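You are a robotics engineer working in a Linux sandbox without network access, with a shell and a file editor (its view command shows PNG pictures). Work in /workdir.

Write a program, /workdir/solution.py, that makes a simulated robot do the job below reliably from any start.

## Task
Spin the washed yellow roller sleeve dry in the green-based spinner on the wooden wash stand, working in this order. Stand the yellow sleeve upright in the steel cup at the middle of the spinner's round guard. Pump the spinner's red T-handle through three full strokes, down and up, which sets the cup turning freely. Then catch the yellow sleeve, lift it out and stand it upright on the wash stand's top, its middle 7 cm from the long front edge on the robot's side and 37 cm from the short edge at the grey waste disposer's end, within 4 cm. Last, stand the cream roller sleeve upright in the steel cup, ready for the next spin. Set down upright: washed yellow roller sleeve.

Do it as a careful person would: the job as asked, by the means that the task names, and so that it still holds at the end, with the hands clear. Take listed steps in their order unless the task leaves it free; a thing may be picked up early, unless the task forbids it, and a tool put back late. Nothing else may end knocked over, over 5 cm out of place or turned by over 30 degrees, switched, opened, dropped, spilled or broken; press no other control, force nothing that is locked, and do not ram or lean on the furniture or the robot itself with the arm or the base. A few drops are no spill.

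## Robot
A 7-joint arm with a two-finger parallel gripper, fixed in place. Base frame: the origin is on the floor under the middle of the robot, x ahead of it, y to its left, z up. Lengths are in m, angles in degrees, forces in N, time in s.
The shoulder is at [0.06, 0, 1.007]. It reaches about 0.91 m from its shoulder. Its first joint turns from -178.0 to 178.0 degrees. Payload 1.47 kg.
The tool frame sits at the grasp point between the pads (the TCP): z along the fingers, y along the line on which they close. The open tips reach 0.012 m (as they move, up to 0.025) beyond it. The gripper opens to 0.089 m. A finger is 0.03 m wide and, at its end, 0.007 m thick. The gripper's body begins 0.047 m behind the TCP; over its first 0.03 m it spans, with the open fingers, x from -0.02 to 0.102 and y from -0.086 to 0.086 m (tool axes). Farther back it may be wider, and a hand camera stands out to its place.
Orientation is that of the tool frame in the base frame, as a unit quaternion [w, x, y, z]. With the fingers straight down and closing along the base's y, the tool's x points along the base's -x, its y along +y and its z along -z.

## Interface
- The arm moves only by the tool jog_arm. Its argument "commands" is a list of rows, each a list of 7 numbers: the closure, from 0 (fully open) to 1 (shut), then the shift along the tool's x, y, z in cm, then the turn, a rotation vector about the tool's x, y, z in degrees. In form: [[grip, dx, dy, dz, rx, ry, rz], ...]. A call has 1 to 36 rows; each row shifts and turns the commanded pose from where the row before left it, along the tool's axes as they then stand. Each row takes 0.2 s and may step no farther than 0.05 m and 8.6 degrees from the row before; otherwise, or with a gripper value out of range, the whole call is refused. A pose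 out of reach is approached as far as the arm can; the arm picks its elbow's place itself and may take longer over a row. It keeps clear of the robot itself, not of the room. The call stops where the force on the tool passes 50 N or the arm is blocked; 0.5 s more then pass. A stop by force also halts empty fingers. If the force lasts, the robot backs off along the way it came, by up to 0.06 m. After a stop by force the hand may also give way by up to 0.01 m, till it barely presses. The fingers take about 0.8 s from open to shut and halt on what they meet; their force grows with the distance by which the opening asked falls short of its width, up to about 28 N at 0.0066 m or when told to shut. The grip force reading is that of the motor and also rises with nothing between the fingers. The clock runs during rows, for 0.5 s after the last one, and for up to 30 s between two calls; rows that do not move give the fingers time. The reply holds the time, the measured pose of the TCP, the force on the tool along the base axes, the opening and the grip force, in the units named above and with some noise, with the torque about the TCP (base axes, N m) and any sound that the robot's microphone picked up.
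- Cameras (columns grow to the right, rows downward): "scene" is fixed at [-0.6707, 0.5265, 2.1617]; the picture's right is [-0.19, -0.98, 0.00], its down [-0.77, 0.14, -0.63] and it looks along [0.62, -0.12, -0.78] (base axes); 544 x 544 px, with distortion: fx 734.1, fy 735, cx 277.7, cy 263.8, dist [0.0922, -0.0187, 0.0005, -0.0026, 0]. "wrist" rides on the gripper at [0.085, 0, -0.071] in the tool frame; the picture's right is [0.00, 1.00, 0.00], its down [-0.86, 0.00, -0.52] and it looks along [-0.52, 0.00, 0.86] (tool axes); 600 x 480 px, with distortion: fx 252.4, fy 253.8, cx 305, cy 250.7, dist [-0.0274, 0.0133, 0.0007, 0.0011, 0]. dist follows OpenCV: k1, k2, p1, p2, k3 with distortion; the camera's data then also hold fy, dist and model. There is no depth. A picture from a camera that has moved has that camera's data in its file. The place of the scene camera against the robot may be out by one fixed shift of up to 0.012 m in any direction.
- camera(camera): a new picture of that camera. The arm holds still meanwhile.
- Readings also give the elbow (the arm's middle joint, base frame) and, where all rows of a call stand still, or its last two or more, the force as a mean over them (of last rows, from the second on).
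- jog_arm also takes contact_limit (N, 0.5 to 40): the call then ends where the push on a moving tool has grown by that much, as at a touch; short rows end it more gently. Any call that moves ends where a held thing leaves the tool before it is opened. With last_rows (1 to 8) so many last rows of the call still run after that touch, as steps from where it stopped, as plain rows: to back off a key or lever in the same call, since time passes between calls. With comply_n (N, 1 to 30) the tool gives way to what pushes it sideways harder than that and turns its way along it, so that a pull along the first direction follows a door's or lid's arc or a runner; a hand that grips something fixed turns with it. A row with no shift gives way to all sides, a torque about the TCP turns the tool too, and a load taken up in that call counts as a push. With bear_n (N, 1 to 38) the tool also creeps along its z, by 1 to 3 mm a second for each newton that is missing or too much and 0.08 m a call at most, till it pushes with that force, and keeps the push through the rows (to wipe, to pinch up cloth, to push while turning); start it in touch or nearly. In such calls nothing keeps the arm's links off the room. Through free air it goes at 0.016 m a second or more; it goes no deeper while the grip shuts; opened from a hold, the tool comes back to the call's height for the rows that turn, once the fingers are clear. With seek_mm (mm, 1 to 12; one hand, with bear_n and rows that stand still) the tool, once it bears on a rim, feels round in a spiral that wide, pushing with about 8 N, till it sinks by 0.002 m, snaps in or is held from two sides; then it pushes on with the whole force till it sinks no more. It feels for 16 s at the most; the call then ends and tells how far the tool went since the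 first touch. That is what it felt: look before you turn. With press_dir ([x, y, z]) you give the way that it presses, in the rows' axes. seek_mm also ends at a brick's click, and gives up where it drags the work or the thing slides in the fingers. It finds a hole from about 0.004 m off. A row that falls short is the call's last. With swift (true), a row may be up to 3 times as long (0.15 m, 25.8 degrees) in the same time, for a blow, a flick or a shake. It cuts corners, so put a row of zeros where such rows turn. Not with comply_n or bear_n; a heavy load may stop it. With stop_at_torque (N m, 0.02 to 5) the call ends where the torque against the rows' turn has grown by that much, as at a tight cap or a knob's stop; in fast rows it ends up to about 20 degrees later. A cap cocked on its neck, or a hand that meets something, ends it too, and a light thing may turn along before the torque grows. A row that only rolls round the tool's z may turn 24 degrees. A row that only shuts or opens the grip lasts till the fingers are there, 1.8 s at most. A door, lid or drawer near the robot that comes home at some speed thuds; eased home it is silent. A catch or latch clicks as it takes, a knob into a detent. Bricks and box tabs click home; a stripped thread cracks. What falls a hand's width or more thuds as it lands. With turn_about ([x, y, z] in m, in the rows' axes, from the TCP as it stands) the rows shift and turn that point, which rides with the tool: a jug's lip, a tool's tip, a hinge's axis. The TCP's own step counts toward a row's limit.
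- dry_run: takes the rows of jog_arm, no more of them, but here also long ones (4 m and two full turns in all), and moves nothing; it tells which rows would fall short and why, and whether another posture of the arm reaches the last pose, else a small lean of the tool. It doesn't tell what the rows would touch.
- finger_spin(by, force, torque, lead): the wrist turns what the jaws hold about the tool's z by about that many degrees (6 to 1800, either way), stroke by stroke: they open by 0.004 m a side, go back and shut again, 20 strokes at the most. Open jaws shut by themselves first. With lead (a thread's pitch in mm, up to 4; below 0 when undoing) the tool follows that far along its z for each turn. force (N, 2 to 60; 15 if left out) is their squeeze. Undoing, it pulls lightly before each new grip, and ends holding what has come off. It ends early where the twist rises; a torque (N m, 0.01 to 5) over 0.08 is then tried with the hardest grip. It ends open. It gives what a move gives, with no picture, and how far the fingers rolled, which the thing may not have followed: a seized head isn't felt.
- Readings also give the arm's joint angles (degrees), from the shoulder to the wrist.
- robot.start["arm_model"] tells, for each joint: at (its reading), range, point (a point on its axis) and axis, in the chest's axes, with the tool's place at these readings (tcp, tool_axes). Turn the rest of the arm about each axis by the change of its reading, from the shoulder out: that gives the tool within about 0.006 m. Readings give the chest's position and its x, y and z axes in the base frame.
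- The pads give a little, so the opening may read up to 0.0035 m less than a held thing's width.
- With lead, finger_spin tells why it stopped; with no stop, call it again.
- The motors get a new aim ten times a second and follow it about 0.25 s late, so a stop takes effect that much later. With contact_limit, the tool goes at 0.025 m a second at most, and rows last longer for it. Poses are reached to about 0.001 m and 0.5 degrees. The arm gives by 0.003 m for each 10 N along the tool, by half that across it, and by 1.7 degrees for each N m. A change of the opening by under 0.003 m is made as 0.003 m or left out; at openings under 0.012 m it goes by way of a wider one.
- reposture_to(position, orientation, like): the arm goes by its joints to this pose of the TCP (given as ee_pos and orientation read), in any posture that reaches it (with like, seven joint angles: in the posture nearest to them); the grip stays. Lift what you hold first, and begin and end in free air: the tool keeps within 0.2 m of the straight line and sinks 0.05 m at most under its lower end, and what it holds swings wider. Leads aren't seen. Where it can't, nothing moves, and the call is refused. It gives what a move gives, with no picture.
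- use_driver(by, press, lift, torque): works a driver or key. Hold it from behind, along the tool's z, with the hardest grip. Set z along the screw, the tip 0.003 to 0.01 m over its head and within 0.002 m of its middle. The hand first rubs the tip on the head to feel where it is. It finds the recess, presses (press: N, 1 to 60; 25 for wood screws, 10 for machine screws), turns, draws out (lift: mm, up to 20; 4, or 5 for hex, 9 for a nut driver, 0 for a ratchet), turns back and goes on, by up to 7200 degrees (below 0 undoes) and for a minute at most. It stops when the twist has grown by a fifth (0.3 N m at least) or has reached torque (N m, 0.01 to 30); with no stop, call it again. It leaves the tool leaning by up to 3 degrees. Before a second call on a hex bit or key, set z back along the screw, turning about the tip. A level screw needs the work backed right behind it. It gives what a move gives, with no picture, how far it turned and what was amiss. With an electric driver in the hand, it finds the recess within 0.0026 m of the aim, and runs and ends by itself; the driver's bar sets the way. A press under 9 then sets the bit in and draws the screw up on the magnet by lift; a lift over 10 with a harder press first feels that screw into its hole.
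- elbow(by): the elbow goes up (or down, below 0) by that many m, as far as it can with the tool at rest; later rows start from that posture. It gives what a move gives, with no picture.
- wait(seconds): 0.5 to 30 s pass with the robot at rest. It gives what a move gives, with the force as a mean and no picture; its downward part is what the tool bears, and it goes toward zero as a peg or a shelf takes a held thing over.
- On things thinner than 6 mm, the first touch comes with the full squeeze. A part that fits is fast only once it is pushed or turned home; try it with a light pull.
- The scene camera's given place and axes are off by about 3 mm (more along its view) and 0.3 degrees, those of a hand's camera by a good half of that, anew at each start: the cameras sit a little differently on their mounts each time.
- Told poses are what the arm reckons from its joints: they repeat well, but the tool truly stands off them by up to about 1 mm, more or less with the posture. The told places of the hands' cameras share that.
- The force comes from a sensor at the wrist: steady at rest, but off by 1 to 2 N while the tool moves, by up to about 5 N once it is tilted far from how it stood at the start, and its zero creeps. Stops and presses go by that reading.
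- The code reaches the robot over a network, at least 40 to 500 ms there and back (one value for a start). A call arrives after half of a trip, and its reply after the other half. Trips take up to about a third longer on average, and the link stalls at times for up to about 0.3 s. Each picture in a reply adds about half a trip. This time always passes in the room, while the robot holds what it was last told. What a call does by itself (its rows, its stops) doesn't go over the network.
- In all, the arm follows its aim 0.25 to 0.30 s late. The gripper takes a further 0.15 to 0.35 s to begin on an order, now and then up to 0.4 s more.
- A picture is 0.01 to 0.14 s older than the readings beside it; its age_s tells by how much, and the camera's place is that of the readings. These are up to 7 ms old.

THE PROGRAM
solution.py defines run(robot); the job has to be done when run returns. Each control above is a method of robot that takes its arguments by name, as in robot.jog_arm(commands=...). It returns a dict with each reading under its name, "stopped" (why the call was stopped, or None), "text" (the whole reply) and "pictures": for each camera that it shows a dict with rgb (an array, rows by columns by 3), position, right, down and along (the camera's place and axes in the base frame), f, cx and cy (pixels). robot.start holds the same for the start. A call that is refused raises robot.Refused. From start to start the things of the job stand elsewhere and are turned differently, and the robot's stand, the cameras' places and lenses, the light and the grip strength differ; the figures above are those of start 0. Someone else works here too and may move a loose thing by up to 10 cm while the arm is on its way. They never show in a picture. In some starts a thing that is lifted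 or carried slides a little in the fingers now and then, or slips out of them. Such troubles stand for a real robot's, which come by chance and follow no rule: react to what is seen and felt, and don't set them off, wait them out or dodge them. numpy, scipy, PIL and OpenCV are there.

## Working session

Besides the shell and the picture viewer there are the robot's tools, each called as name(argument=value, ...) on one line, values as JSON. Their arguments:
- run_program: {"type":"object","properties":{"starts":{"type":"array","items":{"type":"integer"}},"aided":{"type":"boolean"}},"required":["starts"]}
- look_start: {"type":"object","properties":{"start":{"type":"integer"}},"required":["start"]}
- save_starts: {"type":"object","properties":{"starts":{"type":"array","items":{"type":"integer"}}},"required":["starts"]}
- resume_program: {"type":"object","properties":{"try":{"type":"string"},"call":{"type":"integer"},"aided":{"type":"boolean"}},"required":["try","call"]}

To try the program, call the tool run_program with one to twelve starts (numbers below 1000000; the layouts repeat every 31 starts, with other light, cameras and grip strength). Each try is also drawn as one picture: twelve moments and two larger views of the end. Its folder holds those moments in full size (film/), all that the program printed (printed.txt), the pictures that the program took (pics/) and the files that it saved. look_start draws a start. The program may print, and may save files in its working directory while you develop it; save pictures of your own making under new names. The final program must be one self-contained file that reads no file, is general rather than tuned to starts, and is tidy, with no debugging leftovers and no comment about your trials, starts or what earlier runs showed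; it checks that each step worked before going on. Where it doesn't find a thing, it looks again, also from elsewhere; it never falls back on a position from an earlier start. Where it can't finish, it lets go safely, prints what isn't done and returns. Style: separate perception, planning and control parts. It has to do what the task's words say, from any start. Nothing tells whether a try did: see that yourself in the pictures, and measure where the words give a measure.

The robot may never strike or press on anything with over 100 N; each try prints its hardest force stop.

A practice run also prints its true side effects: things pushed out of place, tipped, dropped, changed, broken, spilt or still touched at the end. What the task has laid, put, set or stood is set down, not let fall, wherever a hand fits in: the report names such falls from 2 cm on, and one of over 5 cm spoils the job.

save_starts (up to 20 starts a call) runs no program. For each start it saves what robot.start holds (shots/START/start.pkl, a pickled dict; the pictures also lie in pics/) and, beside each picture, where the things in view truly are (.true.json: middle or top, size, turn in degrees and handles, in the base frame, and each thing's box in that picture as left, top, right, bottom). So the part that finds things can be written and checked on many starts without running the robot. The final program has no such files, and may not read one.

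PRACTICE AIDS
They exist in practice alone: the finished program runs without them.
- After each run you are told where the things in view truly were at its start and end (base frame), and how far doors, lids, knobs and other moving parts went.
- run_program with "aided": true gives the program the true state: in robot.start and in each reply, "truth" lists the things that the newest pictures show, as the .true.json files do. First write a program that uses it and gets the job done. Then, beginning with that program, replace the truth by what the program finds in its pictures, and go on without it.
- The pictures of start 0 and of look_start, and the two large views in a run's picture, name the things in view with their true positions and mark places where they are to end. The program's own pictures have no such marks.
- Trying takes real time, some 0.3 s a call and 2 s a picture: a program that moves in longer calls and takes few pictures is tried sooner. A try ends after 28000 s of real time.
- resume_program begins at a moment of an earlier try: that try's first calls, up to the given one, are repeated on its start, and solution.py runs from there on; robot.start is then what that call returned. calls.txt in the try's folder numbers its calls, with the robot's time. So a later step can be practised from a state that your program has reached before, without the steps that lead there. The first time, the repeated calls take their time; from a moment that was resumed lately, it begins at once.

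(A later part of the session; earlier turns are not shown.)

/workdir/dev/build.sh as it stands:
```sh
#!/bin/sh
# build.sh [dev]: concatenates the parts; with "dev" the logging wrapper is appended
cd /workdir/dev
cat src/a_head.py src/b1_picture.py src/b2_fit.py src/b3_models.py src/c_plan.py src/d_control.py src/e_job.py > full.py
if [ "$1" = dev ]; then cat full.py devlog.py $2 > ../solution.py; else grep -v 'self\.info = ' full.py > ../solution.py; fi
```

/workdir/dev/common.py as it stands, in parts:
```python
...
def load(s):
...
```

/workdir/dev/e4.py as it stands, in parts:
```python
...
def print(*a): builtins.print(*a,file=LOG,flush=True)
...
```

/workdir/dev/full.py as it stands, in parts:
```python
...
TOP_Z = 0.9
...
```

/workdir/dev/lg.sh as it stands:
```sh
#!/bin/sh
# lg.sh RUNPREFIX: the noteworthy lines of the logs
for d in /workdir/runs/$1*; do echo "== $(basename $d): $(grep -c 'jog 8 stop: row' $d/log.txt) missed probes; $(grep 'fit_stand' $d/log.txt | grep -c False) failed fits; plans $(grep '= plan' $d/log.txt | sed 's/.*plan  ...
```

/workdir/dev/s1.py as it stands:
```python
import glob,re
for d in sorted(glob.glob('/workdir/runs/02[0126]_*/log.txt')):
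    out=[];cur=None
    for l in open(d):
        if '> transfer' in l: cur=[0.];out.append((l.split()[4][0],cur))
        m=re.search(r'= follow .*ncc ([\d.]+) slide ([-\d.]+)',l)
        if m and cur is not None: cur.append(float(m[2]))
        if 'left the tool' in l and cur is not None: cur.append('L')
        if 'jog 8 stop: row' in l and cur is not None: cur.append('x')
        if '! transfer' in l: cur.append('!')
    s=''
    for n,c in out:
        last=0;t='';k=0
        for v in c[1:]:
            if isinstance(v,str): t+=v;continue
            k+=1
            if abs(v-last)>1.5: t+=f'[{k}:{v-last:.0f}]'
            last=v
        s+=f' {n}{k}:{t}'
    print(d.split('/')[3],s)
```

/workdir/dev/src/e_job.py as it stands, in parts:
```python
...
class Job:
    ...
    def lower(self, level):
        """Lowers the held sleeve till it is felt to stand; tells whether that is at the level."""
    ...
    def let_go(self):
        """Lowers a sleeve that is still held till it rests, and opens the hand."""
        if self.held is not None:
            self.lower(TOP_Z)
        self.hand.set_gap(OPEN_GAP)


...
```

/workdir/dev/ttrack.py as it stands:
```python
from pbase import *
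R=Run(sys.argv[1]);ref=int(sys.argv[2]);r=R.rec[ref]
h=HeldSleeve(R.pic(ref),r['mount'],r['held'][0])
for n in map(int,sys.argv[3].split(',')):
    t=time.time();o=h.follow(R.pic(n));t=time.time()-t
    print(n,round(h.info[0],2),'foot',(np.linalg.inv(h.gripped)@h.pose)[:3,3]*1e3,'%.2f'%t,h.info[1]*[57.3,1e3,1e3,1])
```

```bash
cd /workdir/dev; cat > m2.py <<'E'
from common import *
import glob,re
for f in sorted(glob.glob('/workdir/runs/02[0126]_*/log.txt')):
    s=int(f.split('start')[1].split('/')[0])
    d,th,R,c=load(s%31);out=''
    for nm,key in (('yellow','washed roller sleeve'),('cream','roller sleeve')):
        ls=[x for x in open(f) if 'sight_sleeve '+nm in x and '= sight' in x]
        if not ls or key not in th: out+=' -';continue
        p=np.array(re.search(r'base \[(.*?)\]',ls[1])[1].split(),float)
        out+=' %.0f'%(np.linalg.norm(p[:2]-th[key]['centre'][:2])*1e3)
    print(f.split('/')[3],out,end='; ')
E
python m2.py; export OMP_NUM_THREADS=1 OPENBLAS_NUM_THREADS=1; sed -i 's/h.follow(R.pic(n))/h.follow(R.pic(n),.33)/' ttrack.py; echo; python ttrack.py 028_start134 7 8,9,10,11,12; python ttrack.py 028_start152 7 8,9,10,11,12; python ttrack.py 026_start152 7 48,49,59,60,61,62,63
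```

```text
020_start1  1 0; 020_start8  0 1; 021_start124  0 1; 021_start126  1 1; 021_start127  1 1; 021_start128  1 2; 021_start129  1 1; 021_start130  1 1; 021_start131  0 0; 021_start136  0 0; 021_start14  - -; 021_start146  1 1; 021_start15  1 0; 021_start96  - -; 022_start132  1 1; 022_start133  1 1; 022_start134  1 1; 022_start135  0 1; 022_start137  2 1; 022_start14  0 1; 022_start140  0 1; 022_start141  0 1; 022_start142  - -; 022_start143  2 2; 022_start45  0 1; 022_start96  0 1; 026_start142  1 0; 026_start144  0 0; 026_start145  0 0; 026_start147  1 1; 026_start148  1 1; 026_start149  0 0; 026_start150  1 1; 026_start151  1 0; 026_start152  1 1; 026_start153  2 0; 026_start154  1 1; 026_start96  0 0; 
8 0.81 foot [ -0.      8.716 -19.475] 0.90 [  3.898  -1.209 -19.813   0.737]
9 0.81 foot [ -0.      8.356 -19.667] 0.88 [  3.64   -0.911 -19.961   0.74 ]
10 0.81 foot [ -0.      7.858 -19.674] 0.92 [  3.49   -1.028 -19.945   0.74 ]
11 0.8 foot [  0.      8.565 -19.56 ] 0.90 [  3.78   -1.06  -19.877   0.74 ]
12 0.83 foot [  0.      8.199 -19.69 ] 0.93 [  3.581  -0.92  -19.975   0.74 ]
8 0.76 foot [  0.      6.783 -18.965] 0.98 [  2.834  -0.395 -19.142   0.74 ]
9 0.76 foot [ -0.      6.796 -18.917] 0.86 [  2.858  -0.443 -19.098   0.73 ]
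10 0.76 foot [  0.      6.363 -19.159] 0.82 [  2.561  -0.124 -19.304   0.734]
11 0.73 foot [ -0.      6.468 -19.166] 0.92 [  2.582  -0.073 -19.313   0.739]
12 0.76 foot [  0.      5.814 -19.337] 0.92 [  2.285   0.024 -19.453   0.74 ]
48 0.12 foot [ 0.  0. -0.] 0.97 [ 6.597  8.141 -9.445  0.751]
49 0.17 foot [ 0.  0. -0.] 0.98 [ 2.221 10.491 12.911  0.74 ]
59 0.21 foot [ 0.  0. -0.] 0.92 [-12.755  15.243   6.849   0.773]
60 0.15 foot [ 0.  0. -0.] 0.95 [ 6.074  1.445 -5.792  0.699]
61 0.21 foot [ 0.  0. -0.] 0.88 [ 10.677  -4.012 -40.956   0.741]
62 0.2 foot [ 0.  0. -0.] 0.91 [  8.463   8.983 -42.935   0.744]
63 0.17 foot [ 0.  0. -0.] 0.91 [ 7.959 10.231 -7.863  0.66 ]
```

```bash
cd /workdir/dev; python - <<'E'
def sub(f,a,b):
    s=open(f).read(); assert s.count(a)==1,(f,a,s.count(a)); open(f,'w').write(s.replace(a,b))
sub('src/e_job.py','''        if self.held is not None:
            self.lower(TOP_Z)
''','''        if self.held is not None:
            with suppress(Lost):
                self.lower(TOP_Z)
''')
E
./build.sh dev; cd /workdir; python -c "import solution"; rm -f log.txt; awk 'length>120' dev/full.py
```

```text
(no output)
```

run_program(starts=[144,151,152,155,156,157,158,159,160,161,162,163])

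```text
start 144: the program ran to its end; ended at 297 s after 192 calls; force stops 0; side effects: none; picture: runs/029_start144/film.png
truly, at the start (base frame, m): washed roller sleeve middle [0.529, -0.123, 1.014], turned -133.0 degrees; roller spinner cup top [0.66, 0.11, 0.952], turned -90.0 degrees; roller spinner plunger middle [0.66, -0.04, 1.122], slid to -0.0 (shut 0.0, open 0.08); wash stand top top [0.68, -0.14, 0.9], turned -90.0 degrees; roller sleeve middle [0.52, 0.133, 1.014], turned -129.0 degrees; water heater switch middle [0.621, -0.05, 1.415], turned to -7.0 degrees (shut -7.0, open 7.0); waste disposer reset button middle [0.62, -0.345, 1.162], slid to -0.0 (shut 0.0, open 0.003)
truly, at the end (base frame, m): washed roller sleeve middle [0.548, -0.17, 1.014], turned -73.0 degrees; roller spinner plunger middle [0.66, -0.04, 1.122], slid to -0.0 (shut 0.0, open 0.08); wash stand top top [0.68, -0.14, 0.9], turned -90.0 degrees; roller sleeve middle [0.658, 0.109, 1.066], turned -177.0 degrees; water heater thermostat middle [0.615, 0.12, 1.405], turned to 0.0 degrees (shut 0.0, open 160.0); water heater switch middle [0.621, -0.05, 1.415], turned to -7.0 degrees (shut -7.0, open 7.0); roller spinner spindle middle [0.66, 0.11, 0.97], turned to 7261.1 degrees (shut 0.0, open 360.0)
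truly, parts that move: roller spinner plunger slides from 0 (shut) to 80 (open) mm: -0 at the start, -0 to 80 on the way, -0 at the end; water heater switch turns from -7 (shut) to 7 (open) degrees: -7 at the start, -7 to -7 on the way, -7 at the end; waste disposer reset button slides from 0 (shut) to 3 (open) mm: -0 at the start, -0 to -0 on the way, -0 at the end; water heater thermostat turns from 0 (shut) to 160 (open) degrees: 0 at the start, 0 to 0 on the way, 0 at the end; roller spinner spindle turns from 0 (shut) to 360 (open) degrees: 0 at the start, -0.9 to 7261.2 on the way, 7261.1 at the end; water heater inlet valve turns from 90 (shut) to 0 (open) degrees: 90 at the start, 90 to 90 on the way, 90 at the end; waste disposer shaft turns from 0 (shut) to 360 (open) degrees: 0 at the start, 0 to 0 on the way, 0 at the end; waste disposer switch turns from -7 (shut) to 7 (open) degrees: -7 at the start, -7 to -7 on the way, -7 at the end
Done: the yellow sleeve is spun and stands on the wash stand, the cream one stands in the cup.

start 151: the program ran to its end; ended at 212 s after 144 calls; force stops 0; side effects: none; picture: runs/029_start151/film.png
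truly, at the start (base frame, m): washed roller sleeve middle [0.343, 0.344, 1.014], turned 115.0 degrees; roller spinner cup top [0.247, 0.615, 0.952], turned -45.0 degrees; roller spinner plunger middle [0.353, 0.509, 1.122], slid to -0.0 (shut 0.0, open 0.08); wash stand top top [0.438, 0.453, 0.9], turned -45.0 degrees; roller sleeve middle [0.168, 0.496, 1.014], turned 7.0 degrees; water heater switch middle [0.333, 0.475, 1.415], turned to -7.0 degrees (shut -7.0, open 7.0); water heater thermostat middle [0.208, 0.59, 1.405], turned to 0.0 degrees (shut 0.0, open 160.0); waste disposer reset button middle [0.541, 0.265, 1.162], slid to -0.0 (shut 0.0, open 0.003)
truly, at the end (base frame, m): washed roller sleeve middle [0.368, 0.34, 1.014], turned 88.0 degrees; roller spinner plunger middle [0.353, 0.509, 1.122], slid to -0.0 (shut 0.0, open 0.08); wash stand top top [0.438, 0.453, 0.9], turned -45.0 degrees; roller sleeve middle [0.248, 0.615, 1.066], turned -11.0 degrees; water heater switch middle [0.333, 0.475, 1.415], turned to -7.0 degrees (shut -7.0, open 7.0); water heater thermostat middle [0.208, 0.59, 1.405], turned to 0.0 degrees (shut 0.0, open 160.0)
truly, parts that move: roller spinner plunger slides from 0 (shut) to 80 (open) mm: -0 at the start, -0 to 80 on the way, -0 at the end; water heater switch turns from -7 (shut) to 7 (open) degrees: -7 at the start, -7 to -7 on the way, -7 at the end; water heater thermostat turns from 0 (shut) to 160 (open) degrees: 0 at the start, 0 to 0 on the way, 0 at the end; waste disposer reset button slides from 0 (shut) to 3 (open) mm: -0 at the start, -0 to -0 on the way, -0 at the end; water heater inlet valve turns from 90 (shut) to 0 (open) degrees: 90 at the start, 90 to 90 on the way, 90 at the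 end; roller spinner spindle turns from 0 (shut) to 360 (open) degrees: 0 at the start, -1.2 to 7218 on the way, 7215.5 at the end; waste disposer shaft turns from 0 (shut) to 360 (open) degrees: 0 at the start, 0 to 0 on the way, 0 at the end; waste disposer switch turns from -7 (shut) to 7 (open) degrees: -7 at the start, -7 to -7 on the way, -7 at the end
Done: the yellow sleeve is spun and stands on the wash stand, the cream one stands in the cup.

start 152: the program ran to its end; ended at 266 s after 158 calls; force stops 0; side effects: none; picture: runs/029_start152/film.png
truly, at the start (base frame, m): washed roller sleeve middle [0.569, -0.18, 1.014], turned 65.0 degrees; roller spinner cup top [0.71, 0.11, 0.952], turned -90.0 degrees; roller spinner plunger middle [0.71, -0.04, 1.122], slid to -0.0 (shut 0.0, open 0.08); wash stand top top [0.73, -0.14, 0.9], turned -90.0 degrees; roller sleeve middle [0.556, -0.039, 1.014], turned -70.0 degrees; water heater switch middle [0.671, -0.05, 1.415], turned to -7.0 degrees (shut -7.0, open 7.0)
truly, at the end (base frame, m): washed roller sleeve middle [0.6, -0.168, 1.014], turned 76.0 degrees; roller spinner plunger middle [0.71, -0.04, 1.122], slid to -0.0 (shut 0.0, open 0.08); wash stand top top [0.73, -0.14, 0.9], turned -90.0 degrees; roller sleeve middle [0.708, 0.111, 1.066], turned -58.0 degrees; water heater switch middle [0.671, -0.05, 1.415], turned to -7.0 degrees (shut -7.0, open 7.0); water heater thermostat middle [0.665, 0.12, 1.405], turned to 0.0 degrees (shut 0.0, open 160.0); waste disposer reset button middle [0.67, -0.345, 1.162], slid to -0.0 (shut 0.0, open 0.003); roller spinner spindle middle [0.71, 0.11, 0.97], turned to 7227.3 degrees (shut 0.0, open 360.0); water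 heater inlet valve middle [0.868, 0.107, 1.23], turned to 90.0 degrees (shut 90.0, open 0.0)
truly, parts that move: roller spinner plunger slides from 0 (shut) to 80 (open) mm: -0 at the start, -0 to 80 on the way, -0 at the end; water heater switch turns from -7 (shut) to 7 (open) degrees: -7 at the start, -7 to -7 on the way, -7 at the end; water heater thermostat turns from 0 (shut) to 160 (open) degrees: 0 at the start, 0 to 0 on the way, 0 at the end; roller spinner spindle turns from 0 (shut) to 360 (open) degrees: 0 at the start, 0 to 7230.9 on the way, 7227.3 at the end; water heater inlet valve turns from 90 (shut) to 0 (open) degrees: 90 at the start, 90 to 90 on the way, 90 at the end; waste disposer reset button slides from 0 (shut) to 3 (open) mm: -0 at the start, -0 to -0 on the way, -0 at the end; waste disposer shaft turns from 0 (shut) to 360 (open) degrees: 0 at the start, 0 to 0 on the way, 0 at the end; waste disposer switch turns from -7 (shut) to 7 (open) degrees: -7 at the start, -7 to -7 on the way, -7 at the end
Trying again: the sleeve slid too far to be carried.
Done: the yellow sleeve is spun and stands on the wash stand, the cream one stands in the cup.

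start 155: the program ran to its end; ended at 269 s after 137 calls; force stops 0; side effects: none; picture: runs/029_start155/film.png
truly, at the start (base frame, m): washed roller sleeve middle [0.291, 0.31, 1.014], turned -45.0 degrees; roller spinner cup top [0.177, 0.615, 0.952], turned -45.0 degrees; roller spinner plunger middle [0.283, 0.509, 1.122], slid to -0.0 (shut 0.0, open 0.08); wash stand top top [0.368, 0.453, 0.9], turned -45.0 degrees; roller sleeve middle [0.192, 0.382, 1.014], turned 140.0 degrees; water heater switch middle [0.262, 0.475, 1.415], turned to -7.0 degrees (shut -7.0, open 7.0); waste disposer reset button middle [0.47, 0.265, 1.162], slid to -0.0 (shut 0.0, open 0.003); water heater thermostat middle [0.138, 0.59, 1.405], turned to 0.0 degrees (shut 0.0, open 160.0)
truly, at the end (base frame, m): washed roller sleeve middle [0.319, 0.346, 1.014], turned 51.0 degrees; roller spinner plunger middle [0.283, 0.509, 1.122], slid to -0.0 (shut 0.0, open 0.08); wash stand top top [0.368, 0.453, 0.9], turned -45.0 degrees; roller sleeve middle [0.178, 0.617, 1.066], turned 142.0 degrees; waste disposer reset button middle [0.47, 0.265, 1.162], slid to -0.0 (shut 0.0, open 0.003); water heater switch middle [0.262, 0.475, 1.415], turned to -7.0 degrees (shut -7.0, open 7.0); water heater thermostat middle [0.138, 0.59, 1.405], turned to 0.0 degrees (shut 0.0, open 160.0); hex crank wrench middle [0.333, 0.225, 0.907], turned -45.0 degrees; waste disposer shaft middle [0.523, 0.269, 0.986], turned to 0.0 degrees (shut 0.0, open 360.0)
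truly, parts that move: roller spinner plunger slides from 0 (shut) to 80 (open) mm: -0 at the start, -0 to 80 on the way, -0 at the end; water heater switch turns from -7 (shut) to 7 (open) degrees: -7 at the start, -7 to -7 on the way, -7 at the end; waste disposer reset button slides from 0 (shut) to 3 (open) mm: -0 at the start, -0 to -0 on the way, -0 at the end; water heater thermostat turns from 0 (shut) to 160 (open) degrees: 0 at the start, 0 to 0 on the way, 0 at the end; water heater inlet valve turns from 90 (shut) to 0 (open) degrees: 90 at the start, 90 to 90 on the way, 90 at the end; roller spinner spindle turns from 0 (shut) to 360 (open) degrees: 0 at the start, -0.5 to 7276.6 on the way, 7275.9 at the end; waste disposer switch turns from -7 (shut) to 7 (open) degrees: -7 at the start, -7 to -7 on the way, -7 at the end; waste disposer shaft turns from 0 (shut) to 360 (open) degrees: 0 at the start, 0 to 0 on the way, 0 at the end
Done: the yellow sleeve is spun and stands on the wash stand, the cream one stands in the cup.

start 156: the program ran to its end; ended at 316 s after 189 calls; force stops 0; side effects: none; picture: runs/029_start156/film.png
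truly, at the start (base frame, m): washed roller sleeve middle [0.376, 0.351, 1.014], turned 1.0 degrees; roller spinner cup top [0.318, 0.615, 0.952], turned -45.0 degrees; roller spinner plunger middle [0.424, 0.509, 1.122], slid to -0.0 (shut 0.0, open 0.08); wash stand top top [0.509, 0.453, 0.9], turned -45.0 degrees; roller sleeve middle [0.283, 0.429, 1.014], turned -60.0 degrees; waste disposer reset button middle [0.612, 0.265, 1.162], slid to -0.0 (shut 0.0, open 0.003); water heater switch middle [0.404, 0.475, 1.415], turned to -7.0 degrees (shut -7.0, open 7.0)
truly, at the end (base frame, m): washed roller sleeve middle [0.435, 0.341, 1.014], turned 150.0 degrees; roller spinner plunger middle [0.424, 0.509, 1.122], slid to -0.0 (shut 0.0, open 0.08); wash stand top top [0.509, 0.453, 0.9], turned -45.0 degrees; roller sleeve middle [0.317, 0.617, 1.066], turned -54.0 degrees; water heater switch middle [0.404, 0.475, 1.415], turned to -7.0 degrees (shut -7.0, open 7.0); water heater thermostat middle [0.279, 0.59, 1.405], turned to 0.0 degrees (shut 0.0, open 160.0); waste disposer reset button middle [0.612, 0.265, 1.162], slid to -0.0 (shut 0.0, open 0.003); roller spinner spindle middle [0.318, 0.615, 0.97], turned to 7361.8 degrees (shut 0.0, open 360.0); water heater inlet valve middle [0.432, 0.724, 1.23], turned to 90.0 degrees (shut 90.0, open 0.0)
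truly, parts that move: roller spinner plunger slides from 0 (shut) to 80 (open) mm: -0 at the start, -0 to 80 on the way, -0 at the end; waste disposer reset button slides from 0 (shut) to 3 (open) mm: -0 at the start, -0 to -0 on the way, -0 at the end; water heater switch turns from -7 (shut) to 7 (open) degrees: -7 at the start, -7 to -7 on the way, -7 at the end; water heater thermostat turns from 0 (shut) to 160 (open) degrees: 0 at the start, 0 to 0 on the way, 0 at the end; roller spinner spindle turns from 0 (shut) to 360 (open) degrees: 0 at the start, -0.9 to 7361.8 on the way, 7361.8 at the end; water heater inlet valve turns from 90 (shut) to 0 (open) degrees: 90 at the start, 90 to 90 on the way, 90 at the end; waste disposer shaft turns from 0 (shut) to 360 (open) degrees: 0 at the start, 0 to 0 on the way, 0 at the end; waste disposer switch turns from -7 (shut) to 7 (open) degrees: -7 at the start, -7 to -7 on the way, -7 at the end
Trying again: the sleeve slid too far to be carried.
Trying again: the sleeve slid too far to be carried.
Done: the yellow sleeve is spun and stands on the wash stand, the cream one stands in the cup.

start 157: the program ran to its end; ended at 256 s after 150 calls; force stops 0; side effects: none; picture: runs/029_start157/film.png
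truly, at the start (base frame, m): washed roller sleeve middle [0.474, 0.035, 1.014], turned 60.0 degrees; roller spinner cup top [0.389, 0.332, 0.952], turned -45.0 degrees; roller spinner plunger middle [0.495, 0.226, 1.122], slid to -0.0 (shut 0.0, open 0.08); wash stand top top [0.58, 0.17, 0.9], turned -45.0 degrees; roller sleeve middle [0.262, 0.242, 1.014], turned 57.0 degrees; water heater switch middle [0.475, 0.192, 1.415], turned to -7.0 degrees (shut -7.0, open 7.0); waste disposer reset button middle [0.682, -0.018, 1.162], slid to -0.0 (shut 0.0, open 0.003); water heater thermostat middle [0.35, 0.307, 1.405], turned to 0.0 degrees (shut 0.0, open 160.0); hex crank wrench middle [0.546, -0.058, 0.907], turned -45.0 degrees; roller spinner spindle middle [0.389, 0.332, 0.97], turned to 0.0 degrees (shut 0.0, open 360.0)
truly, at the end (base frame, m): washed roller sleeve middle [0.507, 0.056, 1.014], turned -36.0 degrees; roller spinner plunger middle [0.495, 0.226, 1.122], slid to -0.0 (shut 0.0, open 0.08); wash stand top top [0.58, 0.17, 0.9], turned -45.0 degrees; roller sleeve middle [0.39, 0.334, 1.066], turned 25.0 degrees; water heater switch middle [0.475, 0.192, 1.415], turned to -7.0 degrees (shut -7.0, open 7.0); water heater thermostat middle [0.35, 0.307, 1.405], turned to 0.0 degrees (shut 0.0, open 160.0); waste disposer reset button middle [0.682, -0.018, 1.162], slid to -0.0 (shut 0.0, open 0.003)
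truly, parts that move: roller spinner plunger slides from 0 (shut) to 80 (open) mm: -0 at the start, -0 to 80 on the way, -0 at the end; water heater switch turns from -7 (shut) to 7 (open) degrees: -7 at the start, -7 to -7 on the way, -7 at the end; waste disposer reset button slides from 0 (shut) to 3 (open) mm: -0 at the start, -0 to -0 on the way, -0 at the end; water heater thermostat turns from 0 (shut) to 160 (open) degrees: 0 at the start, 0 to 0 on the way, 0 at the end; roller spinner spindle turns from 0 (shut) to 360 (open) degrees: 0 at the start, 0 to 7141.3 on the way, 7141.3 at the end; waste disposer shaft turns from 0 (shut) to 360 (open) degrees: 0 at the start, 0 to 0 on the way, 0 at the end; waste disposer switch turns from -7 (shut) to 7 (open) degrees: -7 at the start, -7 to -7 on the way, -7 at the end; water heater inlet valve turns from 90 (shut) to 0 (open) degrees: 90 at the start, 90 to 90 on the way, 90 at the end
Done: the yellow sleeve is spun and stands on the wash stand, the cream one stands in the cup.

start 158: the program ran to its end; ended at 207 s after 125 calls; force stops 0; side effects: none; picture: runs/029_start158/film.png
truly, at the start (base frame, m): washed roller sleeve middle [0.258, 0.425, 1.014], turned 154.0 degrees; roller spinner cup top [0.177, 0.686, 0.952], turned -45.0 degrees; roller spinner plunger middle [0.283, 0.58, 1.122], slid to -0.0 (shut 0.0, open 0.08); wash stand top top [0.368, 0.523, 0.9], turned -45.0 degrees; roller sleeve middle [0.074, 0.59, 1.014], turned -133.0 degrees; waste disposer reset button middle [0.47, 0.336, 1.162], slid to -0.0 (shut 0.0, open 0.003); waste disposer switch middle [0.492, 0.203, 0.94], turned to -7.0 degrees (shut -7.0, open 7.0); hex crank wrench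 middle [0.333, 0.296, 0.907], turned -45.0 degrees; waste disposer shaft middle [0.523, 0.339, 0.986], turned to 0.0 degrees (shut 0.0, open 360.0)
truly, at the end (base frame, m): washed roller sleeve middle [0.299, 0.41, 1.014], turned 119.0 degrees; roller spinner plunger middle [0.283, 0.58, 1.122], slid to -0.0 (shut 0.0, open 0.08); wash stand top top [0.368, 0.523, 0.9], turned -45.0 degrees; roller sleeve middle [0.178, 0.686, 1.066], turned -160.0 degrees; water heater switch middle [0.263, 0.546, 1.415], turned to -7.0 degrees (shut -7.0, open 7.0); water heater thermostat middle [0.138, 0.661, 1.405], turned to 0.0 degrees (shut 0.0, open 160.0); waste disposer reset button middle [0.47, 0.336, 1.162], slid to -0.0 (shut 0.0, open 0.003); water heater inlet valve middle [0.291, 0.795, 1.23], turned to 90.0 degrees (shut 90.0, open 0.0); roller spinner spindle middle [0.177, 0.686, 0.97], turned to 7535.9 degrees (shut 0.0, open 360.0); waste disposer shaft middle [0.523, 0.339, 0.986], turned to 0.0 degrees (shut 0.0, open 360.0); hex crank wrench middle [0.333, 0.296, 0.907], turned -45.0 degrees
truly, parts that move: roller spinner plunger slides from 0 (shut) to 80 (open) mm: -0 at the start, -0 to 80 on the way, -0 at the end; waste disposer reset button slides from 0 (shut) to 3 (open) mm: -0 at the start, -0 to -0 on the way, -0 at the end; waste disposer switch turns from -7 (shut) to 7 (open) degrees: -7 at the start, -7 to -7 on the way, -7 at the end; waste disposer shaft turns from 0 (shut) to 360 (open) degrees: 0 at the start, 0 to 0 on the way, 0 at the end; water heater switch turns from -7 (shut) to 7 (open) degrees: -7 at the start, -7 to -7 on the way, -7 at the end; water heater thermostat turns from 0 (shut) to 160 (open) degrees: 0 at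 the start, 0 to 0 on the way, 0 at the end; roller spinner spindle turns from 0 (shut) to 360 (open) degrees: 0 at the start, 0 to 7535.9 on the way, 7535.9 at the end; water heater inlet valve turns from 90 (shut) to 0 (open) degrees: 90 at the start, 90 to 90 on the way, 90 at the end
Done: the yellow sleeve is spun and stands on the wash stand, the cream one stands in the cup.

start 159: the program ran to its end; ended at 239 s after 130 calls; force stops 0; side effects: none; picture: runs/029_start159/film.png
truly, at the start (base frame, m): washed roller sleeve middle [0.552, -0.218, 1.014], turned 0.0 degrees; roller spinner plunger middle [0.71, -0.09, 1.122], slid to -0.0 (shut 0.0, open 0.08); wash stand top top [0.73, -0.19, 0.9], turned -90.0 degrees; roller sleeve middle [0.569, -0.019, 1.014], turned -65.0 degrees; water heater thermostat middle [0.665, 0.07, 1.405], turned to 0.0 degrees (shut 0.0, open 160.0); water heater switch middle [0.671, -0.1, 1.415], turned to -7.0 degrees (shut -7.0, open 7.0)
truly, at the end (base frame, m): washed roller sleeve middle [0.599, -0.217, 1.014], turned 10.0 degrees; roller spinner plunger middle [0.71, -0.09, 1.122], slid to -0.0 (shut 0.0, open 0.08); wash stand top top [0.73, -0.19, 0.9], turned -90.0 degrees; roller sleeve middle [0.71, 0.06, 1.066], turned -67.0 degrees; water heater switch middle [0.671, -0.1, 1.415], turned to -7.0 degrees (shut -7.0, open 7.0); water heater thermostat middle [0.665, 0.07, 1.405], turned to 0.0 degrees (shut 0.0, open 160.0)
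truly, parts that move: roller spinner plunger slides from 0 (shut) to 80 (open) mm: -0 at the start, -0 to 80 on the way, -0 at the end; water heater thermostat turns from 0 (shut) to 160 (open) degrees: 0 at the start, 0 to 0 on the way, 0 at the end; water heater switch turns from -7 (shut) to 7 (open) degrees: -7 at the start, -7 to -7 on the way, -7 at the end; roller spinner spindle turns from 0 (shut) to 360 (open) degrees: 0 at the start, -2.9 to 7530.8 on the way, 7528.1 at the end; water heater inlet valve turns from 90 (shut) to 0 (open) degrees: 90 at the start, 90 to 90 on the way, 90 at the end; waste disposer reset button slides from 0 (shut) to 3 (open) mm: -0 at the start, -0 to -0 on the way, -0 at the end; waste disposer shaft turns from 0 (shut) to 360 (open) degrees: 0 at the start, 0 to 0 on the way, 0 at the end; waste disposer switch turns from -7 (shut) to 7 (open) degrees: -7 at the start, -7 to -7 on the way, -7 at the end
Done: the yellow sleeve is spun and stands on the wash stand, the cream one stands in the cup.

start 160: the program ran to its end; ended at 192 s after 121 calls; force stops 0; side effects: none; picture: runs/029_start160/film.png
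truly, at the start (base frame, m): washed roller sleeve middle [0.325, 0.299, 1.014], turned 99.0 degrees; roller spinner cup top [0.247, 0.545, 0.952], turned -45.0 degrees; roller spinner plunger middle [0.353, 0.439, 1.122], slid to -0.0 (shut 0.0, open 0.08); wash stand top top [0.438, 0.382, 0.9], turned -45.0 degrees; roller sleeve middle [0.094, 0.482, 1.014], turned -21.0 degrees; waste disposer reset button middle [0.541, 0.195, 1.162], slid to -0.0 (shut 0.0, open 0.003); water heater switch middle [0.333, 0.404, 1.415], turned to -7.0 degrees (shut -7.0, open 7.0)
truly, at the end (base frame, m): washed roller sleeve middle [0.37, 0.27, 1.014], turned -105.0 degrees; roller spinner plunger middle [0.353, 0.439, 1.122], slid to -0.0 (shut 0.0, open 0.08); wash stand top top [0.438, 0.382, 0.9], turned -45.0 degrees; roller sleeve middle [0.248, 0.545, 1.066], turned -49.0 degrees; water heater switch middle [0.333, 0.404, 1.415], turned to -7.0 degrees (shut -7.0, open 7.0); water heater thermostat middle [0.208, 0.52, 1.405], turned to 0.0 degrees (shut 0.0, open 160.0); waste disposer reset button middle [0.541, 0.195, 1.162], slid to -0.0 (shut 0.0, open 0.003)
truly, parts that move: roller spinner plunger slides from 0 (shut) to 80 (open) mm: -0 at the start, -0 to 80 on the way, -0 at the end; waste disposer reset button slides from 0 (shut) to 3 (open) mm: -0 at the start, -0 to -0 on the way, -0 at the end; water heater switch turns from -7 (shut) to 7 (open) degrees: -7 at the start, -7 to -7 on the way, -7 at the end; water heater thermostat turns from 0 (shut) to 160 (open) degrees: 0 at the start, 0 to 0 on the way, 0 at the end; water heater inlet valve turns from 90 (shut) to 0 (open) degrees: 90 at the start, 90 to 90 on the way, 90 at the end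; roller spinner spindle turns from 0 (shut) to 360 (open) degrees: 0 at the start, -2.1 to 7380 on the way, 7379.8 at the end; waste disposer shaft turns from 0 (shut) to 360 (open) degrees: 0 at the start, 0 to 0 on the way, 0 at the end; waste disposer switch turns from -7 (shut) to 7 (open) degrees: -7 at the start, -7 to -7 on the way, -7 at the end
Done: the yellow sleeve is spun and stands on the wash stand, the cream one stands in the cup.

start 161: the program ran to its end; ended at 215 s after 128 calls; force stops 0; side effects: none; picture: runs/029_start161/film.png
truly, at the start (base frame, m): washed roller sleeve middle [0.355, 0.291, 1.014], turned 74.0 degrees; roller spinner cup top [0.318, 0.544, 0.952], turned -45.0 degrees; roller spinner plunger middle [0.424, 0.438, 1.122], slid to -0.0 (shut 0.0, open 0.08); wash stand top top [0.509, 0.382, 0.9], turned -45.0 degrees; roller sleeve middle [0.248, 0.388, 1.014], turned -41.0 degrees; water heater switch middle [0.404, 0.404, 1.415], turned to -7.0 degrees (shut -7.0, open 7.0); waste disposer reset button middle [0.612, 0.194, 1.162], slid to -0.0 (shut 0.0, open 0.003); water heater thermostat middle [0.279, 0.52, 1.405], turned to 0.0 degrees (shut 0.0, open 160.0)
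truly, at the end (base frame, m): washed roller sleeve middle [0.44, 0.269, 1.014], turned 104.0 degrees; roller spinner plunger middle [0.424, 0.438, 1.122], slid to -0.0 (shut 0.0, open 0.08); wash stand top top [0.509, 0.382, 0.9], turned -45.0 degrees; roller sleeve middle [0.317, 0.544, 1.066], turned -57.0 degrees; water heater switch middle [0.404, 0.404, 1.415], turned to -7.0 degrees (shut -7.0, open 7.0); water heater thermostat middle [0.279, 0.52, 1.405], turned to 0.0 degrees (shut 0.0, open 160.0)
truly, parts that move: roller spinner plunger slides from 0 (shut) to 80 (open) mm: -0 at the start, -0 to 80 on the way, -0 at the end; water heater switch turns from -7 (shut) to 7 (open) degrees: -7 at the start, -7 to -7 on the way, -7 at the end; waste disposer reset button slides from 0 (shut) to 3 (open) mm: -0 at the start, -0 to -0 on the way, -0 at the end; water heater thermostat turns from 0 (shut) to 160 (open) degrees: 0 at the start, 0 to 0 on the way, 0 at the end; water heater inlet valve turns from 90 (shut) to 0 (open) degrees: 90 at the start, 90 to 90 on the way, 90 at the end; roller spinner spindle turns from 0 (shut) to 360 (open) degrees: 0 at the start, 0 to 7611.3 on the way, 7609.4 at the end; waste disposer shaft turns from 0 (shut) to 360 (open) degrees: 0 at the start, 0 to 0 on the way, 0 at the end; waste disposer switch turns from -7 (shut) to 7 (open) degrees: -7 at the start, -7 to -7 on the way, -7 at the end
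Done: the yellow sleeve is spun and stands on the wash stand, the cream one stands in the cup.

start 162: the program ran to its end; ended at 244 s after 124 calls; force stops 0; side effects: none; picture: runs/029_start162/film.png
truly, at the start (base frame, m): washed roller sleeve middle [0.289, 0.399, 1.014], turned -105.0 degrees; roller spinner plunger middle [0.19, 0.51, 1.122], slid to -0.0 (shut 0.0, open 0.08); wash stand top top [0.29, 0.53, 0.9], turned 0.0 degrees; roller sleeve middle [0.131, 0.373, 1.014], turned 0.0 degrees; water heater switch middle [0.2, 0.471, 1.415], turned to -7.0 degrees (shut -7.0, open 7.0); water heater thermostat middle [0.03, 0.465, 1.405], turned to 0.0 degrees (shut 0.0, open 160.0); waste disposer reset button middle [0.495, 0.47, 1.162], slid to -0.0 (shut 0.0, open 0.003)
truly, at the end (base frame, m): washed roller sleeve middle [0.312, 0.396, 1.014], turned -152.0 degrees; roller spinner cup top [0.04, 0.51, 0.952], turned -23.0 degrees; roller spinner plunger middle [0.19, 0.51, 1.122], slid to -0.0 (shut 0.0, open 0.08); wash stand top top [0.29, 0.53, 0.9], turned 0.0 degrees; roller sleeve middle [0.038, 0.509, 1.066], turned 32.0 degrees; water heater thermostat middle [0.03, 0.465, 1.405], turned to 0.0 degrees (shut 0.0, open 160.0); water heater switch middle [0.2, 0.471, 1.415], turned to -7.0 degrees (shut -7.0, open 7.0)
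truly, parts that move: roller spinner plunger slides from 0 (shut) to 80 (open) mm: -0 at the start, -0 to 80 on the way, -0 at the end; water heater switch turns from -7 (shut) to 7 (open) degrees: -7 at the start, -7 to -7 on the way, -7 at the end; water heater thermostat turns from 0 (shut) to 160 (open) degrees: 0 at the start, 0 to 0 on the way, 0 at the end; waste disposer reset button slides from 0 (shut) to 3 (open) mm: -0 at the start, -0 to -0 on the way, -0 at the end; roller spinner spindle turns from 0 (shut) to 360 (open) degrees: 0 at the start, -1.3 to 7539 on the way, 7536.7 at the end; water heater inlet valve turns from 90 (shut) to 0 (open) degrees: 90 at the start, 90 to 90 on the way, 90 at the end; waste disposer shaft turns from 0 (shut) to 360 (open) degrees: 0 at the start, 0 to 0 on the way, 0 at the end; waste disposer switch turns from -7 (shut) to 7 (open) degrees: -7 at the start, -7 to -7 on the way, -7 at the end
Done: the yellow sleeve is spun and stands on the wash stand, the cream one stands in the cup.

start 163: the program ran to its end; ended at 190 s after 123 calls; force stops 0; side effects: none; picture: runs/029_start163/film.png
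truly, at the start (base frame, m): washed roller sleeve middle [0.376, -0.255, 1.014], turned 106.0 degrees; roller spinner plunger middle [0.509, -0.283, 1.122], slid to -0.0 (shut 0.0, open 0.08); wash stand top top [0.453, -0.368, 0.9], turned -135.0 degrees; roller sleeve middle [0.501, -0.088, 1.014], turned -92.0 degrees; water heater switch middle [0.475, -0.263, 1.415], turned to -7.0 degrees (shut -7.0, open 7.0); waste disposer reset button middle [0.265, -0.47, 1.162], slid to -0.0 (shut 0.0, open 0.003); water heater thermostat middle [0.59, -0.138, 1.405], turned to 0.0 degrees (shut 0.0, open 160.0)
truly, at the end (base frame, m): washed roller sleeve middle [0.339, -0.297, 1.014], turned -176.0 degrees; roller spinner plunger middle [0.509, -0.283, 1.122], slid to -0.0 (shut 0.0, open 0.08); wash stand top top [0.453, -0.368, 0.9], turned -135.0 degrees; roller sleeve middle [0.616, -0.176, 1.066], turned -104.0 degrees; water heater switch middle [0.475, -0.263, 1.415], turned to -7.0 degrees (shut -7.0, open 7.0); water heater thermostat middle [0.59, -0.138, 1.405], turned to 0.0 degrees (shut 0.0, open 160.0)
truly, parts that move: roller spinner plunger slides from 0 (shut) to 80 (open) mm: -0 at the start, -0 to 80 on the way, -0 at the end; water heater switch turns from -7 (shut) to 7 (open) degrees: -7 at the start, -7 to -7 on the way, -7 at the end; waste disposer reset button slides from 0 (shut) to 3 (open) mm: -0 at the start, -0 to -0 on the way, -0 at the end; water heater thermostat turns from 0 (shut) to 160 (open) degrees: 0 at the start, 0 to 0 on the way, 0 at the end; roller spinner spindle turns from 0 (shut) to 360 (open) degrees: 0 at the start, 0 to 7227.6 on the way, 7227.6 at the end; water heater inlet valve turns from 90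 (shut) to 0 (open) degrees: 90 at the start, 90 to 90 on the way, 90 at the end; waste disposer shaft turns from 0 (shut) to 360 (open) degrees: 0 at the start, 0 to 0 on the way, 0 at the end; waste disposer switch turns from -7 (shut) to 7 (open) degrees: -7 at the start, -7 to -7 on the way, -7 at the end
Done: the yellow sleeve is spun and stands on the wash stand, the cream one stands in the cup.
```

```bash
cd /workdir; cp -r dev/src dev/src_029; dev/lg.sh 029_; sed -i 's/02\[0126\]_/029_/' dev/s1.py; python dev/s1.py; grep -h 'set_gap 0.039' runs/029_*/log.txt | awk '{print $7":"$9}' | tr '\n' ' '; grep -E 'transfer|put_back|bring|follow|jog|lower|feel' runs/029_start156/log.txt | cut -c1-160 | head -70
```

```text
== 029_start144: 0 missed probes; 0 failed fits; plans 0.9192 0.9603  minshare 0.74 0.84  search 0.8235 0.8471  ncc 0.43 sq 4.3 5.5  slide -0.3 Fmax 33.2
== 029_start151: 0 missed probes; 0 failed fits; plans 0.8381 0.8508  minshare 0.76 0.85  search 0.8118 0.8706  ncc 0.63 sq 2.9 5.3  slide -0.8 Fmax 28.6
== 029_start152: 0 missed probes; 0 failed fits; plans 0.8117 0.9318  minshare 0.78 0.83  search 0.7627 0.8095  ncc 0.63 sq 2.8 15.2  slide -45.1 Fmax 30.4
 156.5 c93    ! transfer Setback('the sleeve slid too far to be carried')
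== 029_start155: 0 missed probes; 0 failed fits; plans 0.7485 0.7686  minshare 0.83 0.88  search 0.8706 0.9059  ncc 0.85 sq 3.3 4.6  slide -0.7 Fmax 18.4
== 029_start156: 0 missed probes; 0 failed fits; plans 0.8118 0.9079  minshare 0.79 0.83  search 0.8706 0.8706  ncc 0.74 sq 3.0 10.4  slide -28.0 Fmax 25.4
  54.2 c30    ! transfer Setback('the sleeve slid too far to be carried')
 111.7 c68    ! transfer Setback('the sleeve slid too far to be carried')
== 029_start157: 0 missed probes; 0 failed fits; plans 0.7125 0.8461  minshare 0.96 0.96  search 0.8941 0.9059  ncc 0.63 sq 5.2 6.3  slide -0.3 Fmax 29.9
== 029_start158: 0 missed probes; 0 failed fits; plans 0.8747 0.9646  minshare 0.92 0.95  search 0.7797 0.8235  ncc 0.66 sq 2.5 5.2  slide -1.8 Fmax 25.6
== 029_start159: 1 missed probes; 0 failed fits; plans 0.9271 0.9547  minshare 0.75 0.90  search 0.8475 0.8824  ncc 0.78 sq 3.0 6.2  slide -0.6 Fmax 26.2
== 029_start160: 0 missed probes; 0 failed fits; plans 0.9710 0.9747  minshare 0.91 0.93  search 0.9176 0.9176  ncc 0.74 sq 2.0 4.5  slide -4.9 Fmax 40.2
== 029_start161: 0 missed probes; 0 failed fits; plans 0.9128 0.9478  minshare 0.82 0.95  search 0.8136 0.8941  ncc 0.67 sq 4.7 6.2  slide -0.3 Fmax 27.5
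== 029_start162: 0 missed probes; 0 failed fits; plans 0.5978 0.8428  minshare 0.76 0.91  search 0.9412 0.9492  ncc 0.81 sq 2.5 5.8  slide -0.2 Fmax 25.8
== 029_start163: 0 missed probes; 0 failed fits; plans 0.9114 0.9325  minshare 0.73 0.90  search 0.8750 0.9059  ncc 0.81 sq 2.9 4.5  slide -0.7 Fmax 30.4
029_start144  y14: y14: c6:
029_start151  y11: y7: c7:
029_start152  y7: y5:[1:-21][3:-24]! y7: c6:
029_start155  y8: y11: c7:
029_start156  y3:[1:-28]! y11:[2:-4][5:-6][9:-5]! y8:[3:-4] y8:L[3:-3][6:-7] c6:
029_start157  y7: y8: c7:
029_start158  y7:[2:-2] y6: c6:
029_start159  y9:x y7: c6:
029_start160  y6:L y8:[5:-5] c6:
029_start161  y7: y6: c7:
029_start162  y7: y7: c6:
029_start163  y7: y7: c6:
0.0403:4.6 0.0406:5.0 0.0406:4.1 0.0409:4.5 0.0415:6.1 0.0403:3.5 0.0403:6.9 0.0403:11.1 0.0388:3.6 0.0409:4.9 0.0409:4.9 0.0409:4.3 0.0405:4.1 0.04:5.7 0.0403:4.4 0.04:3.9 0.0396:3.7 0.0407:6.5 0.0408:5.9 0.0408:5.8 0.0408:6.2 0.0403:3.5 0.0407:4.7 0.0407:4.9 0.0404:4.3 0.0412:5.9 0.0404:3.8 0.04:3.2 0.0404:3.0 0.0408:3.4 0.0417:6.0 0.0411:5.6 0.0411:5.7 0.04:3.3 0.0408:5.5 0.04:3.6 0.0407:4.6 0.0407:3.9 0.0403:3.7   19.1 c8     > transfer yellow [P[ 0.0642 -0.5066  1.2791], P[ 0.1107 -0.223   1.1   ]]
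  37.5 c16        = feels_something True gap 0.04 force 5.7 (0.0s)
  40.8 c23        = follow pic12 ncc 0.77 slide -28.0 tilt 0.4 dfoot 3.1 gap 0.0428 sq 10.4 (0.8s)
  43.5 c25        = follow pic13 ncc 0.77 slide -27.7 tilt 0.7 dfoot 4.0 gap 0.0392 sq 4.3 (0.9s)
  43.5 c25      = bring aim [-0.0195 -0.1652  0.93  ] foot [-0.0196 -0.1642  0.93  ] lean 0.5 heater 191 (1.8s)
  43.5 c25      > put_back [] P[-0.0195 -0.1652  0.9   ]
  46.0 c27            = follow pic14 ncc 0.76 slide -27.8 tilt 0.4 dfoot 3.4 gap 0.0389 sq 4.0 (0.9s)
  46.0 c27          = bring aim [-0.0195 -0.1652  0.92  ] foot [-0.0192 -0.1657  0.9199] lean 0.3 heater 197 (1.0s)
  46.0 c27          > lower 0.9000
  46.0 c28              jog 10 stop: row 8: touch F [-0.1  0.   0. ] z 1.1253 []
  49.4 c28          = lower True foot [-0.0193 -0.1658  0.9008] (0.0s)
  54.2 c30    ! transfer Setback('the sleeve slid too far to be carried')
  57.3 c32    > transfer yellow []
  68.2 c38        = feels_something True gap 0.0403 force 4.4 (0.0s)
  70.8 c45        = follow pic23 ncc 0.81 slide -0.0 tilt 0.0 dfoot 0.1 gap 0.0400 sq 3.5 (0.9s)
  70.8 c45      = bring aim [-0.0182 -0.1654  0.93  ] foot [-0.0188 -0.1652  0.9296] lean -0.1 heater 204 (1.0s)
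  75.1 c47        = follow pic24 ncc 0.76 slide -4.4 tilt 1.9 dfoot 5.5 gap 0.0400 sq 3.4 (0.9s)
  77.7 c49        = follow pic25 ncc 0.78 slide -4.7 tilt 1.3 dfoot 4.2 gap 0.0400 sq 3.9 (0.9s)
  77.7 c49      = bring aim [-0.0182 -0.1654  1.154 ] foot [-0.0166 -0.166   1.1536] lean -0.4 heater 89 (1.9s)
  82.4 c51        = follow pic26 ncc 0.79 slide -4.5 tilt 1.7 dfoot 5.0 gap 0.0400 sq 3.5 (1.0s)
  82.4 c51      = bring aim [-0.2617 -0.1693  1.154 ] foot [-0.2628 -0.1695  1.1543] lean 0.1 heater 74 (1.0s)
  85.6 c53        = follow pic27 ncc 0.77 slide -10.8 tilt 2.7 dfoot 9.1 gap 0.0400 sq 3.9 (0.8s)
  88.1 c55        = follow pic28 ncc 0.79 slide -10.7 tilt 3.2 dfoot 10.1 gap 0.0400 sq 4.1 (0.7s)
  88.1 c55      = bring aim [-0.2617 -0.1693  1.0625] foot [-0.2613 -0.1682  1.0621] lean 1.6 heater 114 (1.6s)
  88.1 c55      > put_back [P[-0.2617 -0.1693  1.0625], P[-0.2617 -0.1693  1.154 ], P[-0.0182 -0.1654  1.154 ]] P[-0.0182 -0.1654  0.9   ]
  90.5 c57          = follow pic29 ncc 0.78 slide -10.7 tilt 3.0 dfoot 9.7 gap 0.0400 sq 3.7 (0.7s)
  90.5 c57        = bring aim [-0.2617 -0.1693  1.0625] foot [-0.2623 -0.1681  1.063 ] lean 0.3 heater 110 (0.8s)
  93.5 c59          = follow pic30 ncc 0.80 slide -10.7 tilt 3.0 dfoot 10.0 gap 0.0400 sq 3.5 (0.6s)
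  93.5 c59        = bring aim [-0.2617 -0.1693  1.154 ] foot [-0.2624 -0.1689  1.1539] lean 0.1 heater 72 (0.6s)
  97.8 c61          = follow pic31 ncc 0.77 slide -15.4 tilt 4.1 dfoot 14.3 gap 0.0400 sq 3.4 (0.6s)
  99.6 c63          = follow pic32 ncc 0.78 slide -15.5 tilt 4.0 dfoot 14.3 gap 0.0400 sq 3.2 (0.6s)
  99.6 c63        = bring aim [-0.0182 -0.1654  1.154 ] foot [-0.0187 -0.1662  1.1538] lean 0.9 heater 93 (1.2s)
 103.7 c65            = follow pic33 ncc 0.76 slide -15.3 tilt 4.3 dfoot 14.8 gap 0.0400 sq 3.6 (0.7s)
 103.7 c65          = bring aim [-0.0182 -0.1654  0.92  ] foot [-0.0192 -0.1644  0.9201] lean 1.3 heater 198 (0.7s)
 103.7 c65          > lower 0.9000
 103.7 c66              jog 10 stop: row 9: touch F [-0.4  0.   0.2] z 1.1116 []
 106.9 c66          = lower True foot [-0.0187 -0.1637  0.9004] (0.0s)
 111.7 c68    ! transfer Setback('the sleeve slid too far to be carried')
 114.4 c70    > transfer yellow []
 125.7 c76        = feels_something True gap 0.04 force 3.9 (0.0s)
 128.2 c83        = follow pic42 ncc 0.77 slide -0.0 tilt 0.0 dfoot -0.0 gap 0.0400 sq 4.0 (0.9s)
 128.2 c83      = bring aim [-0.0193 -0.1637  0.93  ] foot [-0.0195 -0.164   0.9303] lean -0.1 heater 203 (0.9s)
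 132.5 c85        = follow pic43 ncc 0.74 slide 0.0 tilt 0.6 dfoot 2.0 gap 0.0400 sq 3.7 (0.9s)
 132.5 c85      = bring aim [-0.0193 -0.1637  1.154 ] foot [-0.0197 -0.1618  1.1536] lean 0.4 heater 90 (0.9s)
 137.7 c87        = follow pic44 ncc 0.76 slide -3.9 tilt 1.7 dfoot 5.0 gap 0.0400 sq 3.8 (0.8s)
 139.7 c89        = follow pic45 ncc 0.76 slide -4.0 tilt 1.4 dfoot 4.4 gap 0.0396 sq 3.7 (0.9s)
 139.7 c89      = bring aim [-0.333  -0.1508  1.154 ] foot [-0.3324 -0.1519  1.1542] lean 0.8 heater 65 (1.8s)
 142.9 c91        = follow pic46 ncc 0.77 slide -3.9 tilt 1.7 dfoot 5.2 gap 0.0400 sq 3.7 (0.8s)
 142.9 c91      = bring aim [-0.333  -0.1508  1.0625] foot [-0.3326 -0.1491  1.0623] lean 1.2 heater 100 (0.9s)
 146.4 c93        = follow pic47 ncc 0.77 slide -4.2 tilt 1.1 dfoot 3.8 gap 0.0400 sq 3.2 (1.0s)
 146.4 c93      = bring aim [-0.2467 -0.0418  1.0625] foot [-0.2473 -0.0428  1.0632] lean -0.7 heater 30 (1.0s)
 149.2 c95        = follow pic48 ncc 0.76 slide -4.0 tilt 1.6 dfoot 5.1 gap 0.0400 sq 4.3 (0.9s)
 149.2 c95      = bring aim [-0.25  -0.02   1.038] foot [-0.2509 -0.0192  1.0371] lean -0.1 heater 14 (0.9s)
 149.2 c95        > feel_for_cup P[-0.25  -0.02   0.952]
 151.8 c97            = follow pic49 ncc 0.75 slide -3.9 tilt 1.8 dfoot 5.5 gap 0.0400 sq 3.8 (0.8s)
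 151.8 c97          = bring aim [-0.25  -0.02   1.029] foot [-0.2496 -0.0196  1.0302] lean 0.1 heater 19 (0.8s)
 153.9 c99            jog 8 stop:  F [-0.4 -0.1 -0.6] z 1.2115 []
 156.2 c99        > lower 0.9520
 156.2 c100           jog 18 stop: row 17: touch F [-0.4  0.4  0.5] z 1.152 []
 160.1 c100       = lower True foot [-0.25   -0.0195  0.9522] (0.0s)
 181.7 c109       jog 9 stop:  F [-0.9 -0.5 16.8] z 1.0984 []
 184.2 c110       jog 4 stop:  F [-2.3 -1.3 19.8] z 1.083 ['heard: thud']
 185.7 c111       jog 2 stop:  F [-2.5 -1.9 23. ] z 1.0817 []
 189.9 c115       jog 11 stop:  F [-4.7 -4.2 24.3] z 1.0818 ['heard: thud']
 195.9 c119       jog 11 stop:  F [-4.7 -4.5 25.4] z 1.0815 ['heard: thud']
 208.5 c125   > transfer yellow [P[ 0.074  -0.275   1.3661]]
 223.1 c132           jog 4 stop: row 4: the held thing left the tool F [-0.2 -0.1  0.2] z 1.1455 []
 227.6 c133       = feels_something True gap 0.0396 force 3.7 (0.0s)
 230.1 c140       = follow pic62 ncc 0.85 slide 0.1 tilt 0.0 dfoot 0.0 gap 0.0396 sq 3.6 (0.7s)
 230.1 c140     = bring aim [-0.2437 -0.018   0.982 ] foot [-0.2442 -0.0177  0.9816] lean -0.1 heater 66 (0.8s)
```

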